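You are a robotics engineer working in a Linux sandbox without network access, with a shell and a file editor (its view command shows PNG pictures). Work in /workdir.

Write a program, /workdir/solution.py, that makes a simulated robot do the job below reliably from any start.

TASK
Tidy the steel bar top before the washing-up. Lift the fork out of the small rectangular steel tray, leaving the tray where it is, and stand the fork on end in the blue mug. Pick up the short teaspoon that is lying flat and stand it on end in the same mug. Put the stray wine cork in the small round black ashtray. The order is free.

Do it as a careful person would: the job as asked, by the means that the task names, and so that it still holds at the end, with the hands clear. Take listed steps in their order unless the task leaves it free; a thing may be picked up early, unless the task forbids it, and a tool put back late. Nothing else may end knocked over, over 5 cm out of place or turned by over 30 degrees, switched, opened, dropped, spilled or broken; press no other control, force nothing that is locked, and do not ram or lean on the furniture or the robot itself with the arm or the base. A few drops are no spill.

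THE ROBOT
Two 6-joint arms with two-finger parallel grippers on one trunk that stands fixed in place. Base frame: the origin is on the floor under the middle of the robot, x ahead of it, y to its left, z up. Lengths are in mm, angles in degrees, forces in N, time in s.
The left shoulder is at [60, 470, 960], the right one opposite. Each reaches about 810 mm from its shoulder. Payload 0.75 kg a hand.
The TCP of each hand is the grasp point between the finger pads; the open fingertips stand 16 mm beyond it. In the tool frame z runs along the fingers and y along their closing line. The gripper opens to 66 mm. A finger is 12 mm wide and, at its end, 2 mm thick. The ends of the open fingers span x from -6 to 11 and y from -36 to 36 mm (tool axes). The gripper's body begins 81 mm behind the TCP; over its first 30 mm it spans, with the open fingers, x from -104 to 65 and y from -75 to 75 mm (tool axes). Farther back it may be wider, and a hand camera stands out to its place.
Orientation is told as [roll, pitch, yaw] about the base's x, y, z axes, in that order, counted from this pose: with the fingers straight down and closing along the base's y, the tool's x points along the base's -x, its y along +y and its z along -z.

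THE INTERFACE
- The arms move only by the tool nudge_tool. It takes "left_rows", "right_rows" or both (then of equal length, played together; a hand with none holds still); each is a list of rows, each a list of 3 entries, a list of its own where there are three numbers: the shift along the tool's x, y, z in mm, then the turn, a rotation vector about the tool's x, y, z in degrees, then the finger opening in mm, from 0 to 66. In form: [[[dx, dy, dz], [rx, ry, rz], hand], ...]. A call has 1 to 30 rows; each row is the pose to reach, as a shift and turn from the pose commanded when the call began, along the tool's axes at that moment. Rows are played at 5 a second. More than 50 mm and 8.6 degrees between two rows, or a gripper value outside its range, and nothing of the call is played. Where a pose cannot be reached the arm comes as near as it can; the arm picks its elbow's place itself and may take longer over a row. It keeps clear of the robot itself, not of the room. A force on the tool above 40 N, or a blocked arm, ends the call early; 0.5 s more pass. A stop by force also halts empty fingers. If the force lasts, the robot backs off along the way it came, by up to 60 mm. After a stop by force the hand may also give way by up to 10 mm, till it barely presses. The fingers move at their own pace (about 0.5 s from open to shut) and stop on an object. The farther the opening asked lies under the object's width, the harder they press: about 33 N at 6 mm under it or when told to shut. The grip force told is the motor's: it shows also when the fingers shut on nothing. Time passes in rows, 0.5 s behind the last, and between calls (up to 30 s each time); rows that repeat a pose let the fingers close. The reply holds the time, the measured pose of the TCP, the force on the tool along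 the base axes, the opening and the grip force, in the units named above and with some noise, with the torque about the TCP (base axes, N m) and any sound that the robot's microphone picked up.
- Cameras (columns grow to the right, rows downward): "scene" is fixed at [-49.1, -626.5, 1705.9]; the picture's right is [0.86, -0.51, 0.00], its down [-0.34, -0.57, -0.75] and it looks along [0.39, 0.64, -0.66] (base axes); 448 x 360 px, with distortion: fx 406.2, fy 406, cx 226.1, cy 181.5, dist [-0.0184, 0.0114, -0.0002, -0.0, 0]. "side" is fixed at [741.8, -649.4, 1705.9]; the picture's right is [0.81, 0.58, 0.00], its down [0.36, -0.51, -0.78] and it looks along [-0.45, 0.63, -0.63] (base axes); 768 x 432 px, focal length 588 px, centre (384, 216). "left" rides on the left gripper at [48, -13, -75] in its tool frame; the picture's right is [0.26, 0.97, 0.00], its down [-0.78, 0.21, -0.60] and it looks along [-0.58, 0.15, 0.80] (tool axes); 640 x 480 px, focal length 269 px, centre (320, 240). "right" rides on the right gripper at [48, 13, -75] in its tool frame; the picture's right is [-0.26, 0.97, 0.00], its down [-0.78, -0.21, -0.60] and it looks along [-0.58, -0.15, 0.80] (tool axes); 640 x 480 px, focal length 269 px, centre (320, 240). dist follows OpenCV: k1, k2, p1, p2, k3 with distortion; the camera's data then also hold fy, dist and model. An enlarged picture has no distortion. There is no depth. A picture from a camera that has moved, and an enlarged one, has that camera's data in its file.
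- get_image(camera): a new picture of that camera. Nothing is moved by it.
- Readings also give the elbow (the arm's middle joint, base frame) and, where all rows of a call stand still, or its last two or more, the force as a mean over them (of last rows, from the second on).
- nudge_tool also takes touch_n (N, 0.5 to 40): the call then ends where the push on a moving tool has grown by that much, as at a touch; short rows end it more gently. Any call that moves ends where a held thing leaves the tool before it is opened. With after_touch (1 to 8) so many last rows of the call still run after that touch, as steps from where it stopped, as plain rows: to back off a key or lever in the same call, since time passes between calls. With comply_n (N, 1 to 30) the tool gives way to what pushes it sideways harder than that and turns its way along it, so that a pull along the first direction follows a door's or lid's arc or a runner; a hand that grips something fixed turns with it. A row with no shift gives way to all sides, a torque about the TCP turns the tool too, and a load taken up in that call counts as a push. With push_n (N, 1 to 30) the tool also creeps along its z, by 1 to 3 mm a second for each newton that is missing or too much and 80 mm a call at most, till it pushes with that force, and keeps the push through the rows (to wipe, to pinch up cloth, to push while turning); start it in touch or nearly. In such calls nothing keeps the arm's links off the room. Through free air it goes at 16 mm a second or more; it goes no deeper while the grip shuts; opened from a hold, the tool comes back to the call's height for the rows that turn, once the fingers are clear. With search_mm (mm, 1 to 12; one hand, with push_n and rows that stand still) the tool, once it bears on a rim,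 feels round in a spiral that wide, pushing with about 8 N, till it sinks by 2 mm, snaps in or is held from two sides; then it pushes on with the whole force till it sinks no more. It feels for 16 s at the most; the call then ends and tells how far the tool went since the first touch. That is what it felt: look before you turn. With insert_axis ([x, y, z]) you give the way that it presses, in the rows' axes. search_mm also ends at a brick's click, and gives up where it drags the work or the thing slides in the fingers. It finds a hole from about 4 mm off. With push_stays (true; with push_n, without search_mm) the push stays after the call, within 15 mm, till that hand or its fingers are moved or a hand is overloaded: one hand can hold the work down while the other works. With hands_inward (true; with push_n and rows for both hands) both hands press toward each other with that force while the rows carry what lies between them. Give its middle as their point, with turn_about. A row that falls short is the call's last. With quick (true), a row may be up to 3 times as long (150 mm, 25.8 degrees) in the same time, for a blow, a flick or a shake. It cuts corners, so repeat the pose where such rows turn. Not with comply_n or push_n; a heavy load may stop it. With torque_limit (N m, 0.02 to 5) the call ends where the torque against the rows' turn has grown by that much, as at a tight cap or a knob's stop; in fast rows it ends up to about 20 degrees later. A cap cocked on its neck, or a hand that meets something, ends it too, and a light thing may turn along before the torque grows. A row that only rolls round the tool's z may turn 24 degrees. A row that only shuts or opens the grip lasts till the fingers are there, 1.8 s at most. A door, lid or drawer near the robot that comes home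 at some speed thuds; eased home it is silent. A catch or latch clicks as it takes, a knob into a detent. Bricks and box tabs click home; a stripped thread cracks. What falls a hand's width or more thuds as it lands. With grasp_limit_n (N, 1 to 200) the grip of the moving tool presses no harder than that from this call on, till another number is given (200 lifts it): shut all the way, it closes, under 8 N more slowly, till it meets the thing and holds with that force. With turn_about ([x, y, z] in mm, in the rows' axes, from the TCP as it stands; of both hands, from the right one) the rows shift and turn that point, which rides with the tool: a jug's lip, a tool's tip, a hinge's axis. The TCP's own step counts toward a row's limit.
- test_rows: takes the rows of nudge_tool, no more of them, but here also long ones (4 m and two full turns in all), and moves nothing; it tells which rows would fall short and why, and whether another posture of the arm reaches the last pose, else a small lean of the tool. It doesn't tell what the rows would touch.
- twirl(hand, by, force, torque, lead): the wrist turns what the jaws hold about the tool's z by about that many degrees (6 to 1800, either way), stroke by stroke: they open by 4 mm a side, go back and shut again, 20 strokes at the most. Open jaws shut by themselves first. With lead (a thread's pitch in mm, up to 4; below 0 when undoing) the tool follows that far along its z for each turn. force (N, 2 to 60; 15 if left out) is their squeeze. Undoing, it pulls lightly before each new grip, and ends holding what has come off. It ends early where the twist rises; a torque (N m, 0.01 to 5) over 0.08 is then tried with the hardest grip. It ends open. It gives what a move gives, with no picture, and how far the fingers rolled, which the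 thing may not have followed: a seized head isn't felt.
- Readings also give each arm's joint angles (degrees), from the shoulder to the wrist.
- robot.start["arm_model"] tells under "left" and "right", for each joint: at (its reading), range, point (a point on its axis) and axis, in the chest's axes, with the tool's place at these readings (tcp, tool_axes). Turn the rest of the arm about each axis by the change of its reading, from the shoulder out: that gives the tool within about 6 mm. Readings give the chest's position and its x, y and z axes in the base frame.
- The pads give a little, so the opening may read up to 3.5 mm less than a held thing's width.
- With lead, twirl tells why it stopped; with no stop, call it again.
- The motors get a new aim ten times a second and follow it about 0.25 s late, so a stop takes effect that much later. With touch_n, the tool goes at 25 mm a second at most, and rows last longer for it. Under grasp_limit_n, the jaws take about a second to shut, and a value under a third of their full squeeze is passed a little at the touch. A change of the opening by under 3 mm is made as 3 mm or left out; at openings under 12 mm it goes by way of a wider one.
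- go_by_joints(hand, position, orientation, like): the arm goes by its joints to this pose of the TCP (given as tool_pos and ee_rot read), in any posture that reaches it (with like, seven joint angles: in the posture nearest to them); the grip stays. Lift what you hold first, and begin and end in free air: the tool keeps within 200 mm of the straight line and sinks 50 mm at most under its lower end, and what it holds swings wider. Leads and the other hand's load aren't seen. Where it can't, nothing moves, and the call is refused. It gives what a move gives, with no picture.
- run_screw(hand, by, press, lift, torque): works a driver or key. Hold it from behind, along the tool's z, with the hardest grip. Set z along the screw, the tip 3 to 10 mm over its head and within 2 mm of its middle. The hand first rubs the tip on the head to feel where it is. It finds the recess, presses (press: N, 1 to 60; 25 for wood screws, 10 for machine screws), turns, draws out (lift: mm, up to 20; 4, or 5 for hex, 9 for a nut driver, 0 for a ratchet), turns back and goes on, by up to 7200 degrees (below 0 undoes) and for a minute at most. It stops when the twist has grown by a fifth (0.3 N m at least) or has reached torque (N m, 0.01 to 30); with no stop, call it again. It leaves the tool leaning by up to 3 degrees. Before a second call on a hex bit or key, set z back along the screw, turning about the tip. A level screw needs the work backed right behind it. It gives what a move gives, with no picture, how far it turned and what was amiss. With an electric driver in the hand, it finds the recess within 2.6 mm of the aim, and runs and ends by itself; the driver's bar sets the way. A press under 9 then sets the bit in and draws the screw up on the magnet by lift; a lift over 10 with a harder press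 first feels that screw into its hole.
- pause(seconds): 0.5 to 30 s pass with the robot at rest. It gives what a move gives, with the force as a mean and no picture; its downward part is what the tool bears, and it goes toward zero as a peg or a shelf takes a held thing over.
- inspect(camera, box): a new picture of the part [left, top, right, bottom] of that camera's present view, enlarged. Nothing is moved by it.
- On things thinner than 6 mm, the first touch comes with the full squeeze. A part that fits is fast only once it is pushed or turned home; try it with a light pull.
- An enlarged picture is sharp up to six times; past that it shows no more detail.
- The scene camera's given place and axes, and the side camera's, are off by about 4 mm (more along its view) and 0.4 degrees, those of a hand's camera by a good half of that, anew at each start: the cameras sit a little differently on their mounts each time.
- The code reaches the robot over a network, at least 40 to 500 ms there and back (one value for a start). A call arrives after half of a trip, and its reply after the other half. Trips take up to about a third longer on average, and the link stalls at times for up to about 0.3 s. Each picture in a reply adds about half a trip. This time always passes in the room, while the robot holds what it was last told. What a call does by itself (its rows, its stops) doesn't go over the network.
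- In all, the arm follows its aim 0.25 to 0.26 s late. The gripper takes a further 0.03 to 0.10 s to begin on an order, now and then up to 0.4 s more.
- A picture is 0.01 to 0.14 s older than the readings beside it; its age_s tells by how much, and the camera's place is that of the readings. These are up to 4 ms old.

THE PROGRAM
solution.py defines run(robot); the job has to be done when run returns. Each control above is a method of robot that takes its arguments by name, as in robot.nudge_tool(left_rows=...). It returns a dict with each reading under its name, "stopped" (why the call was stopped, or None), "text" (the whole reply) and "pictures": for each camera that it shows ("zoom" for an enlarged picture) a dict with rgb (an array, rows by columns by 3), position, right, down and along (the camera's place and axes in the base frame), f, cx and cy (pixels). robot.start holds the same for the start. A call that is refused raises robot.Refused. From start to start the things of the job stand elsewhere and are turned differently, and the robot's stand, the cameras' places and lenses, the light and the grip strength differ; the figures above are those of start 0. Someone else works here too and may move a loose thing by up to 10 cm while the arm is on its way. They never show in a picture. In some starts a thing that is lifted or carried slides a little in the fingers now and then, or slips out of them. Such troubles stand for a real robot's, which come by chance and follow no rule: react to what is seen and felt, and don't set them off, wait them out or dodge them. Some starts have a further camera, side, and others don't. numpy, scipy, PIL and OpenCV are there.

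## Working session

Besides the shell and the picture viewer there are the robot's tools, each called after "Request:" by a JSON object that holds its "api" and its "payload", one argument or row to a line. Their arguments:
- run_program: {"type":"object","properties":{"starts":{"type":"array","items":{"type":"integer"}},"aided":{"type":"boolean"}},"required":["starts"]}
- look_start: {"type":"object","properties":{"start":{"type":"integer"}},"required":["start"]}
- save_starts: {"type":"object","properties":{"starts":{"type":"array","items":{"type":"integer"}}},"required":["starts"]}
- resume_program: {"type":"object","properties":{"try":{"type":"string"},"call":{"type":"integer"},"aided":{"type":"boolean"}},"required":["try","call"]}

Start 0 reads:
t: 0.0
left_tool_pos: [251.6, 145.6, 1202.1]
left_ee_rot: [0.6, 0.2, 0.0]
left_contact_force: [0.1, -0.5, 0.0]
left_torque: [-0.04, 0.0, 0.03]
left_finger_gap: 65.9
left_grasp_force: 0.0
left_joint angles: [59.5, 13.5, 0.0, 43.4, -0.1, 123.8, 59.4]
left_elbow: [125.1, 360.0, 1238.0]
right_tool_pos: [300.2, -470.1, 1158.5]
right_ee_rot: [-0.1, 0.3, 0.0]
right_contact_force: [-0.4, -0.6, -0.5]
right_torque: [-0.02, -0.06, 0.01]
right_finger_gap: 65.9
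right_grasp_force: 0.1
right_joint angles: [0.0, -19.3, 0.0, 90.7, -0.1, 108.9, 0.0]
right_elbow: [17.0, -470.0, 1263.2]
chest position: [-0.2, -0.0, 960.1]
chest axes: [[1.0, 0.0, 0.0], [0.0, 1.0, 0.0], [0.0, 0.0, 1.0]]
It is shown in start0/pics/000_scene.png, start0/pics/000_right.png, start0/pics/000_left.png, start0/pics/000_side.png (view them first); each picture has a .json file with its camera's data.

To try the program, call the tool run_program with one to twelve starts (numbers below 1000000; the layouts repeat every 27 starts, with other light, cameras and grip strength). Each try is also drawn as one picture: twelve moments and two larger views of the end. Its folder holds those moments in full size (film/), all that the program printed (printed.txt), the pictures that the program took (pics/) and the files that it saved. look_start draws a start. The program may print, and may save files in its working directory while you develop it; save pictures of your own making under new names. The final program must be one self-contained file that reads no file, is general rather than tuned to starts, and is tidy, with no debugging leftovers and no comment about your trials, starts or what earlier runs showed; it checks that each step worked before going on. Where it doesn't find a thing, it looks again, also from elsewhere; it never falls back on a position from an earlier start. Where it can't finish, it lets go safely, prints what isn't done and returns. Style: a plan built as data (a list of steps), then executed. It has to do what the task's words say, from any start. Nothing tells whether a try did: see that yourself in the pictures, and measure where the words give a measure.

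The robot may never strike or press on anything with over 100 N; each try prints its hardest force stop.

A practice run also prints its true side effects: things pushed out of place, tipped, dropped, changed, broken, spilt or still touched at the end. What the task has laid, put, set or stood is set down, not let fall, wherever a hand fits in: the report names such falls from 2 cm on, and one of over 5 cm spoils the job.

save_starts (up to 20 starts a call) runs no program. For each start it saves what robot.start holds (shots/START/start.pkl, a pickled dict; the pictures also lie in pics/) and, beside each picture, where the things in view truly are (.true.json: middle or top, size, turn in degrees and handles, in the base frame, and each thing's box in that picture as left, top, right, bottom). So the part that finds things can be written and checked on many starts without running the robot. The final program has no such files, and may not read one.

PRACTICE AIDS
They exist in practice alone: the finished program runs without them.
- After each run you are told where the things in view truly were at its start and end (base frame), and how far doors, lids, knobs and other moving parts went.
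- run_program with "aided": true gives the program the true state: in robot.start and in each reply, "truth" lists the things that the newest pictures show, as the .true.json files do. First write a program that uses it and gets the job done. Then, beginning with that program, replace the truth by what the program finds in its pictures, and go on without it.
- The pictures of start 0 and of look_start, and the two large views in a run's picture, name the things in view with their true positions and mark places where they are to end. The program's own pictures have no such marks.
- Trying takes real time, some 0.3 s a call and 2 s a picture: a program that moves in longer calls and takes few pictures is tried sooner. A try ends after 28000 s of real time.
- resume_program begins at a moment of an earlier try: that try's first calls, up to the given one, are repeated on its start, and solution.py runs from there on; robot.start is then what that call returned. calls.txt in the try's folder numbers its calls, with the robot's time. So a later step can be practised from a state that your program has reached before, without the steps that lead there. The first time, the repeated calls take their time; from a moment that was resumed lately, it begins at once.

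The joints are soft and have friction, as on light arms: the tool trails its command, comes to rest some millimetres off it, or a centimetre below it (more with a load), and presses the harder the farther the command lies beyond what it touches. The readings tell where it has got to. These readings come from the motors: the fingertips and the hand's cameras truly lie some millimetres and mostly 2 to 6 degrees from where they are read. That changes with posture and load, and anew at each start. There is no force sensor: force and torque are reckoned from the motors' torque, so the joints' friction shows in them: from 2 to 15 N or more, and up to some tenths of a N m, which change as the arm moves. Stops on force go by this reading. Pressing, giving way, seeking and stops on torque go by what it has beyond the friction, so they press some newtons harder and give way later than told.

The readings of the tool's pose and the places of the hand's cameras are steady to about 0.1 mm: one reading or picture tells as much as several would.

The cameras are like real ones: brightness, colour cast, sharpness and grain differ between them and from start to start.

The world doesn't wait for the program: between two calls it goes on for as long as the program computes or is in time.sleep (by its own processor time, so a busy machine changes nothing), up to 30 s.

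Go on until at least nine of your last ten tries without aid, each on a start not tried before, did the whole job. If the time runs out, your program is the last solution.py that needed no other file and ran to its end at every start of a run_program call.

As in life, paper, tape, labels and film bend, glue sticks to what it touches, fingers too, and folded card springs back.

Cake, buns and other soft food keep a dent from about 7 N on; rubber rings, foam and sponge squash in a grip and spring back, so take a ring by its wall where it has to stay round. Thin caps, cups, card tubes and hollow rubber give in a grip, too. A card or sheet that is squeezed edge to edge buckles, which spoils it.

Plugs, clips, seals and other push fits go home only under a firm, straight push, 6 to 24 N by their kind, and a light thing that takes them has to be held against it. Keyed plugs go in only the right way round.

```bash
cd /workdir; ls -laR . | head -50; cat start0/pics/*.json; nproc; free -g; python3 -c "import cv2, scipy, numpy; print(cv2.__version__, scipy.__version__, numpy.__version__)"; pip list 2>/dev/null
```

```text
.:
total 16
drwxr-xr-x  4 agent agent 4096 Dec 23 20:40 .
drwxr-xr-x 22 root  root  4096 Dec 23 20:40 ..
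drwxr-xr-x  2 agent agent 4096 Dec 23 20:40 pics
drwxr-xr-x  3 agent agent 4096 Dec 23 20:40 start0

./pics:
total 8
drwxr-xr-x 2 agent agent 4096 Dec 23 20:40 .
drwxr-xr-x 4 agent agent 4096 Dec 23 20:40 ..

./start0:
total 12
drwxr-xr-x 3 agent agent 4096 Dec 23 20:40 .
drwxr-xr-x 4 agent agent 4096 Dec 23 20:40 ..
drwxr-xr-x 2 agent agent 4096 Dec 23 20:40 pics

./start0/pics:
total 1872
drwxr-xr-x 2 agent agent   4096 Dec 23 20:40 .
drwxr-xr-x 3 agent agent   4096 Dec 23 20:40 ..
-rw-r--r-- 1 agent agent    195 Jan  1  1970 000_left.json
-rw-r--r-- 1 agent agent 462954 Jan  1  1970 000_left.png
-rw-r--r-- 1 agent agent    198 Jan  1  1970 000_right.json
-rw-r--r-- 1 agent agent 471074 Jan  1  1970 000_right.png
-rw-r--r-- 1 agent agent    273 Jan  1  1970 000_scene.json
-rw-r--r-- 1 agent agent 284988 Jan  1  1970 000_scene.png
-rw-r--r-- 1 agent agent    196 Jan  1  1970 000_side.json
-rw-r--r-- 1 agent agent 660621 Jan  1  1970 000_side.png
{"position": [204.3, 132.7, 1275.6], "right": [-0.2558, 0.9667, 0.0106], "down": [0.7788, 0.1996, 0.5946], "along": [0.5726, 0.1604, -0.804], "f": 269.2, "cx": 320.0, "cy": 240.0, "age_s": 0.029}{"position": [252.8, -457.4, 1234.5], "right": [0.2569, 0.9664, -0.0041], "down": [0.7799, -0.2048, 0.5916], "along": [0.5709, -0.1552, -0.8062], "f": 269.2, "cx": 320.0, "cy": 240.0, "age_s": 0.03}{"position": [-49.1, -626.5, 1705.9], "right": [0.858, -0.5136, 0.0], "down": [-0.3392, -0.5667, -0.7508], "along": [0.3857, 0.6442, -0.6605], "f": 406.2, "cx": 226.1, "cy": 181.5, "fy": 406.0, "dist": [-0.0184, 0.0114, -0.0002, -0.0, 0], "model": "radial", "age_s": 0.091}{"position": [741.8, -649.4, 1705.9], "right": [0.8148, 0.5798, 0.0], "down": [0.3646, -0.5124, -0.7775], "along": [-0.4508, 0.6335, -0.6289], "f": 588.2, "cx": 384.0, "cy":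 216.0, "age_s": 0.089}2
               total        used        free      shared  buff/cache   available
Mem:               3           0           3           0           0           3
Swap:              0           0           0
4.12.0 1.16.1 2.3.5
```

View /workdir/start0/pics/000_scene.png

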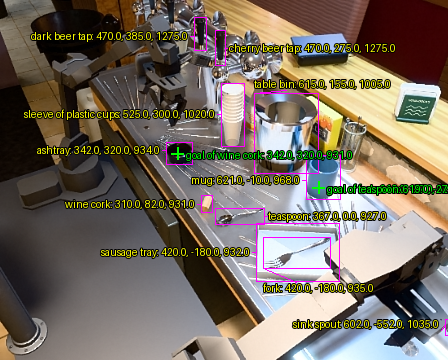

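View /workdir/start0/pics/000_right.png

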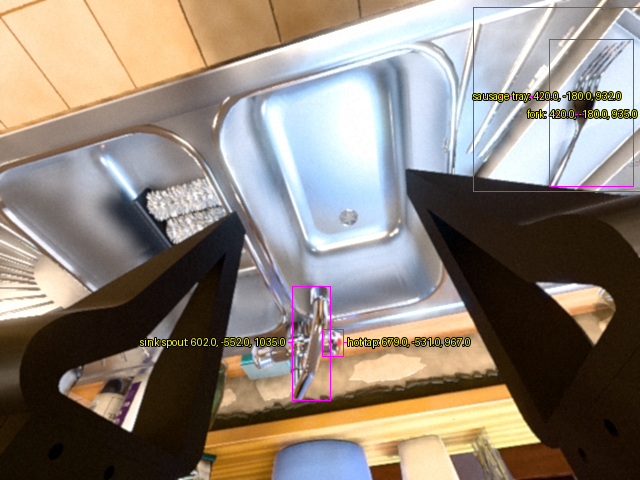

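View /workdir/start0/pics/000_left.png

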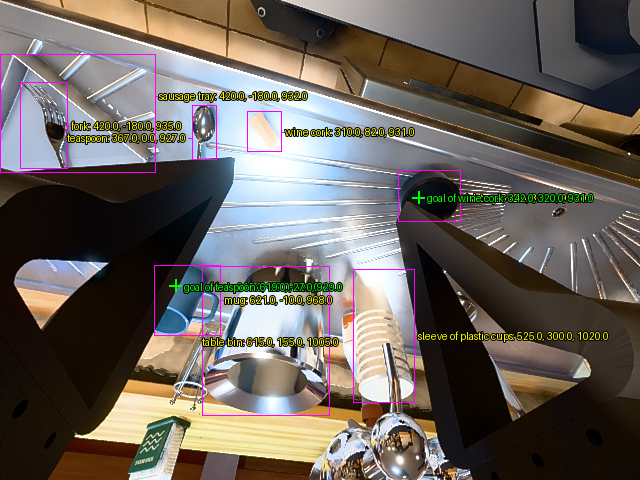

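View /workdir/start0/pics/000_side.png

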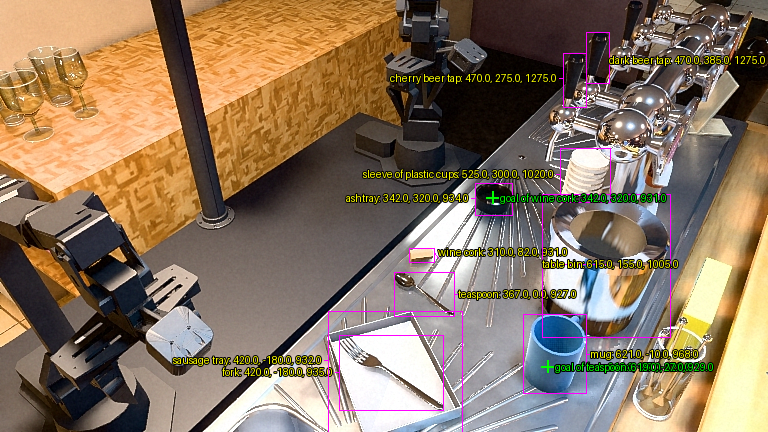

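Request:
{"api": "save_starts", "payload": {
  "starts": [0,1,2,3,4,5,6,7,8,9,10,11,12,13,14,15,16,17]
}}

```text
shots/0: start.pkl, pics/000_scene.true.json, pics/000_right.true.json, pics/000_left.true.json, pics/000_side.true.json
shots/1: start.pkl, pics/000_scene.true.json, pics/000_right.true.json, pics/000_left.true.json, pics/000_side.true.json
shots/2: start.pkl, pics/000_scene.true.json, pics/000_right.true.json, pics/000_left.true.json, pics/000_side.true.json
shots/3: start.pkl, pics/000_scene.true.json, pics/000_right.true.json, pics/000_left.true.json, pics/000_side.true.json
shots/4: start.pkl, pics/000_scene.true.json, pics/000_right.true.json, pics/000_left.true.json, pics/000_side.true.json
shots/5: start.pkl, pics/000_scene.true.json, pics/000_right.true.json, pics/000_left.true.json, pics/000_side.true.json
shots/6: start.pkl, pics/000_scene.true.json, pics/000_right.true.json, pics/000_left.true.json, pics/000_side.true.json
shots/7: start.pkl, pics/000_scene.true.json, pics/000_right.true.json, pics/000_left.true.json, pics/000_side.true.json
shots/8: start.pkl, pics/000_scene.true.json, pics/000_right.true.json, pics/000_left.true.json, pics/000_side.true.json
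shots/9: start.pkl, pics/000_scene.true.json, pics/000_right.true.json, pics/000_left.true.json, pics/000_side.true.json
shots/10: start.pkl, pics/000_scene.true.json, pics/000_right.true.json, pics/000_left.true.json, pics/000_side.true.json
shots/11: start.pkl, pics/000_scene.true.json, pics/000_right.true.json, pics/000_left.true.json, pics/000_side.true.json
shots/12: start.pkl, pics/000_scene.true.json, pics/000_right.true.json, pics/000_left.true.json, pics/000_side.true.json
shots/13: start.pkl, pics/000_scene.true.json, pics/000_right.true.json, pics/000_left.true.json, pics/000_side.true.json
shots/14: start.pkl, pics/000_scene.true.json, pics/000_right.true.json, pics/000_left.true.json, pics/000_side.true.json
shots/15: start.pkl, pics/000_scene.true.json, pics/000_right.true.json, pics/000_left.true.json, pics/000_side.true.json
shots/16: start.pkl, pics/000_scene.true.json, pics/000_right.true.json, pics/000_left.true.json, pics/000_side.true.json
shots/17: start.pkl, pics/000_scene.true.json, pics/000_right.true.json, pics/000_left.true.json, pics/000_side.true.json
```

```bash
cd /workdir; ls shots/0 shots/0/pics; cat shots/0/pics/000_scene.true.json; echo; python3 -c "
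import pickle
s=pickle.load(open('shots/0/start.pkl','rb'))
for k,v in s.items():
    if k=='pictures':
        for c,p in v.items(): print(c,{a:(b.shape if a=='rgb' else b) for a,b in p.items()})
    else: print(k,':',v)
"
```

```text
shots/0:
pics
start.pkl

shots/0/pics:
000_left.json
000_left.png
000_left.true.json
000_right.json
000_right.png
000_right.true.json
000_scene.json
000_scene.png
000_scene.true.json
000_side.json
000_side.png
000_side.true.json
{"time_s": 0.0, "things": [{"name": "fork", "centre": [420.0, -180.0, 935.0], "size": [195.0, 25.0, 22.0], "yaw": 178.0, "tilt": 0, "foot_top_z": [924.0, 946.0], "handles": [[447.0, -181.0, 931.0]], "box": [263, 237, 330, 268]}, {"name": "mug", "centre": [621.0, -10.0, 968.0], "size": [114.0, 78.0, 95.0], "yaw": 84.0, "tilt": 0, "foot_top_z": [920.0, 1015.0], "box": [306, 155, 340, 199]}, {"name": "teaspoon", "centre": [367.0, 0.0, 927.0], "size": [140.0, 29.0, 14.0], "yaw": 172.0, "tilt": 0, "foot_top_z": [920.0, 934.0], "handles": [[386.0, -3.0, 927.0]], "box": [215, 208, 264, 224]}, {"name": "wine cork", "centre": [310.0, 82.0, 931.0], "size": [44.0, 22.0, 22.0], "yaw": 46.0, "tilt": 0, "foot_top_z": [920.0, 942.0], "box": [201, 195, 212, 212]}, {"name": "ashtray", "centre": [342.0, 320.0, 934.0], "size": [80.0, 77.0, 28.0], "yaw": 47.0, "tilt": 0, "foot_top_z": [920.0, 948.0], "box": [166, 142, 192, 164]}, {"name": "cherry beer tap", "centre": [470.0, 275.0, 1275.0], "handles": [[470.0, 275.0, 1285.0]], "moves": "turns", "axis": [0.0, -1.0, 0.0], "pivot": [470.0, 275.0, 1207.0], "now": -0.0, "shut_open": [0.0, 50.0], "box": [215, 30, 225, 65]}, {"name": "dark beer tap", "centre": [470.0, 385.0, 1275.0], "handles": [[470.0, 385.0, 1285.0]], "moves": "turns", "axis": [0.0, -1.0, 0.0], "pivot": [470.0, 385.0, 1207.0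], "now": 0.0, "shut_open": [0.0, 50.0], "box": [194, 17, 206, 50]}, {"name": "sink spout", "centre": [602.0, -552.0, 1035.0], "handles": [[597.0, -550.0, 1054.0]], "moves": "turns", "axis": [0.0, 0.0, 1.0], "pivot": [687.0, -594.0, 920.0], "now": -26.0, "shut_open": [-42.0, 42.0], "box": [445, 319, 454, 335]}, {"name": "sleeve of plastic cups", "centre": [525.0, 300.0, 1020.0], "size": [66.0, 66.0, 200.0], "yaw": 0.0, "tilt": 0, "foot_top_z": [920.0, 1120.0], "box": [221, 83, 244, 146]}, {"name": "sausage tray", "centre": [420.0, -180.0, 932.0], "size": [200.0, 150.0, 25.0], "yaw": 145.0, "tilt": 0, "foot_top_z": [920.0, 945.0], "box": [256, 223, 339, 281]}, {"name": "table bin", "centre": [615.0, 155.0, 1005.0], "size": [172.0, 168.0, 170.0], "yaw": 0.0, "tilt": 0, "foot_top_z": [920.0, 1090.0], "box": [254, 93, 318, 173]}, {"name": "hot tap", "centre": [679.0, -531.0, 967.0], "handles": [[678.0, -528.0, 968.0]], "moves": "turns", "axis": [-0.32, 0.91, 0.27], "pivot": [685.0, -548.0, 962.0], "now": 0.0, "shut_open": [0.0, 180.0]}]}
stopped : None
text : t: 0.0
left_tool_pos: [251.6, 145.6, 1202.1]
left_ee_rot: [0.6, 0.2, 0.0]
left_contact_force: [0.1, -0.5, 0.0]
left_torque: [-0.04, 0.0, 0.03]
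left_finger_gap: 65.9
left_grasp_force: 0.0
left_joint angles: [59.5, 13.5, 0.0, 43.4, -0.1, 123.8, 59.4]
left_elbow: [125.1, 360.0, 1238.0]
right_tool_pos: [300.2, -470.1, 1158.5]
right_ee_rot: [-0.1, 0.3, 0.0]
right_contact_force: [-0.4, -0.6, -0.5]
right_torque: [-0.02, -0.06, 0.01]
right_finger_gap: 65.9
right_grasp_force: 0.1
right_joint angles: [0.0, -19.3, 0.0, 90.7, -0.1, 108.9, 0.0]
right_elbow: [17.0, -470.0, 1263.2]
chest position: [-0.2, -0.0, 960.1]
chest axes: [[1.0, 0.0, 0.0], [0.0, 1.0, 0.0], [0.0, 0.0, 1.0]]
t : 0.0
left_tool_pos : [251.6, 145.6, 1202.1]
left_ee_rot : [0.6, 0.2, 0.0]
left_contact_force : [0.1, -0.5, 0.0]
left_torque : [-0.04, 0.0, 0.03]
left_finger_gap : 65.9
left_grasp_force : 0.0
left_joint angles : [59.5, 13.5, 0.0, 43.4, -0.1, 123.8, 59.4]
left_elbow : [125.1, 360.0, 1238.0]
right_tool_pos : [300.2, -470.1, 1158.5]
right_ee_rot : [-0.1, 0.3, 0.0]
right_contact_force : [-0.4, -0.6, -0.5]
right_torque : [-0.02, -0.06, 0.01]
right_finger_gap : 65.9
right_grasp_force : 0.1
right_joint angles : [0.0, -19.3, 0.0, 90.7, -0.1, 108.9, 0.0]
right_elbow : [17.0, -470.0, 1263.2]
chest position : [-0.2, -0.0, 960.1]
chest axes : [[1.0, 0.0, 0.0], [0.0, 1.0, 0.0], [0.0, 0.0, 1.0]]
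scene {'position': array([ -49.1, -626.5, 1705.9]), 'right': array([ 0.858 , -0.5136,  0.    ]), 'down': array([-0.3392, -0.5667, -0.7508]), 'along': array([ 0.3857,  0.6442, -0.6605]), 'f': 406.2, 'cx': 226.1, 'cy': 181.5, 'fy': 406.0, 'dist': array([-0.0184,  0.0114, -0.0002, -0.    ,  0.    ]), 'model': 'radial', 'age_s': 0.091, 'rgb': (360, 448, 3)}
right {'position': array([ 252.8, -457.4, 1234.5]), 'right': array([ 0.2569,  0.9664, -0.0041]), 'down': array([ 0.7799, -0.2048,  0.5916]), 'along': array([ 0.5709, -0.1552, -0.8062]), 'f': 269.2, 'cx': 320.0, 'cy': 240.0, 'age_s': 0.03, 'rgb': (480, 640, 3)}
left {'position': array([ 204.3,  132.7, 1275.6]), 'right': array([-0.2558,  0.9667,  0.0106]), 'down': array([0.7788, 0.1996, 0.5946]), 'along': array([ 0.5726,  0.1604, -0.804 ]), 'f': 269.2, 'cx': 320.0, 'cy': 240.0, 'age_s': 0.029, 'rgb': (480, 640, 3)}
side {'position': array([ 741.8, -649.4, 1705.9]), 'right': array([0.8148, 0.5798, 0.    ]), 'down': array([ 0.3646, -0.5124, -0.7775]), 'along': array([-0.4508,  0.6335, -0.6289]), 'f': 588.2, 'cx': 384.0, 'cy': 216.0, 'age_s': 0.089, 'rgb': (432, 768, 3)}
arm_model : {'left': {'at': [59.49, 13.46, 0.0, 43.39, -0.06, 123.81, 59.41], 'range': [[-175.0, 175.0], [-104.0, 70.0], [0.0, 0.0], [2.0, 178.0], [-175.0, 175.0], [-105.0, 126.0], [-175.0, 175.0]], 'point': [[60.0, 470.0, -48.0], [60.0, 470.0, 0.0], [60.0, 470.0, 0.0], [124.9, 359.9, 277.9], [209.9, 215.7, 387.3], [252.4, 143.5, 441.9], [251.9, 144.6, 337.2]], 'axis': [[0.0, 0.0, -1.0], [0.8615, 0.5077, 0.0], [0.0, 0.0, 0.0], [0.8615, 0.5077, 0.0], [-0.4251, 0.7213, -0.5468], [0.8612, 0.5082, 0.0009], [0.0051, -0.0104, 0.9999]], 'slides': [False, False, False, False, False, False, False], 'tcp': [251.5, 145.6, 242.2], 'tool_axes': [[-1.0, -0.0001, 0.0043], [-0.0001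, 0.9999, 0.0104], [-0.0043, 0.0104, -0.9999]]}, 'right': {'at': [0.02, -19.28, 0.0, 90.73, -0.08, 108.94, -0.01], 'range': [[-175.0, 175.0], [-104.0, 70.0], [0.0, 0.0], [2.0, 178.0], [-175.0, 175.0], [-105.0, 126.0], [-175.0, 175.0]], 'point': [[60.0, -470.0, -48.1], [60.0, -470.0, 0.0], [60.0, -470.0, 0.0], [17.1, -470.0, 302.8], [206.7, -470.0, 366.5], [301.5, -469.9, 398.3], [300.8, -470.1, 293.5]], 'axis': [[0.0, 0.0, 1.0], [-0.0003, 1.0, 0.0], [0.0, 0.0, 0.0], [-0.0003, 1.0, 0.0], [0.948, 0.0003, 0.3182], [0.0002, 1.0, -0.0014], [-0.0068, -0.0014, -1.0]], 'slides': [False, False, False, False, False, False, False], 'tcp': [300.3, -470.2, 198.5], 'tool_axes': [[-1.0, 0.0008, 0.006], [0.0007, 1.0, -0.0014], [-0.006, -0.0014, -1.0]]}}
```

Request:
{"api": "save_starts", "payload": {
  "starts": [18,19,20,21,22,23,24,25,26]
}}

```text
shots/18: start.pkl, pics/000_scene.true.json, pics/000_right.true.json, pics/000_left.true.json, pics/000_side.true.json
shots/19: start.pkl, pics/000_scene.true.json, pics/000_right.true.json, pics/000_left.true.json, pics/000_side.true.json
shots/20: start.pkl, pics/000_scene.true.json, pics/000_right.true.json, pics/000_left.true.json, pics/000_side.true.json
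shots/21: start.pkl, pics/000_scene.true.json, pics/000_right.true.json, pics/000_left.true.json, pics/000_side.true.json
shots/22: start.pkl, pics/000_scene.true.json, pics/000_right.true.json, pics/000_left.true.json, pics/000_side.true.json
shots/23: start.pkl, pics/000_scene.true.json, pics/000_right.true.json, pics/000_left.true.json, pics/000_side.true.json
shots/24: start.pkl, pics/000_scene.true.json, pics/000_right.true.json, pics/000_left.true.json, pics/000_side.true.json
shots/25: start.pkl, pics/000_scene.true.json, pics/000_right.true.json, pics/000_left.true.json, pics/000_side.true.json
shots/26: start.pkl, pics/000_scene.true.json, pics/000_right.true.json, pics/000_left.true.json, pics/000_side.true.json
```

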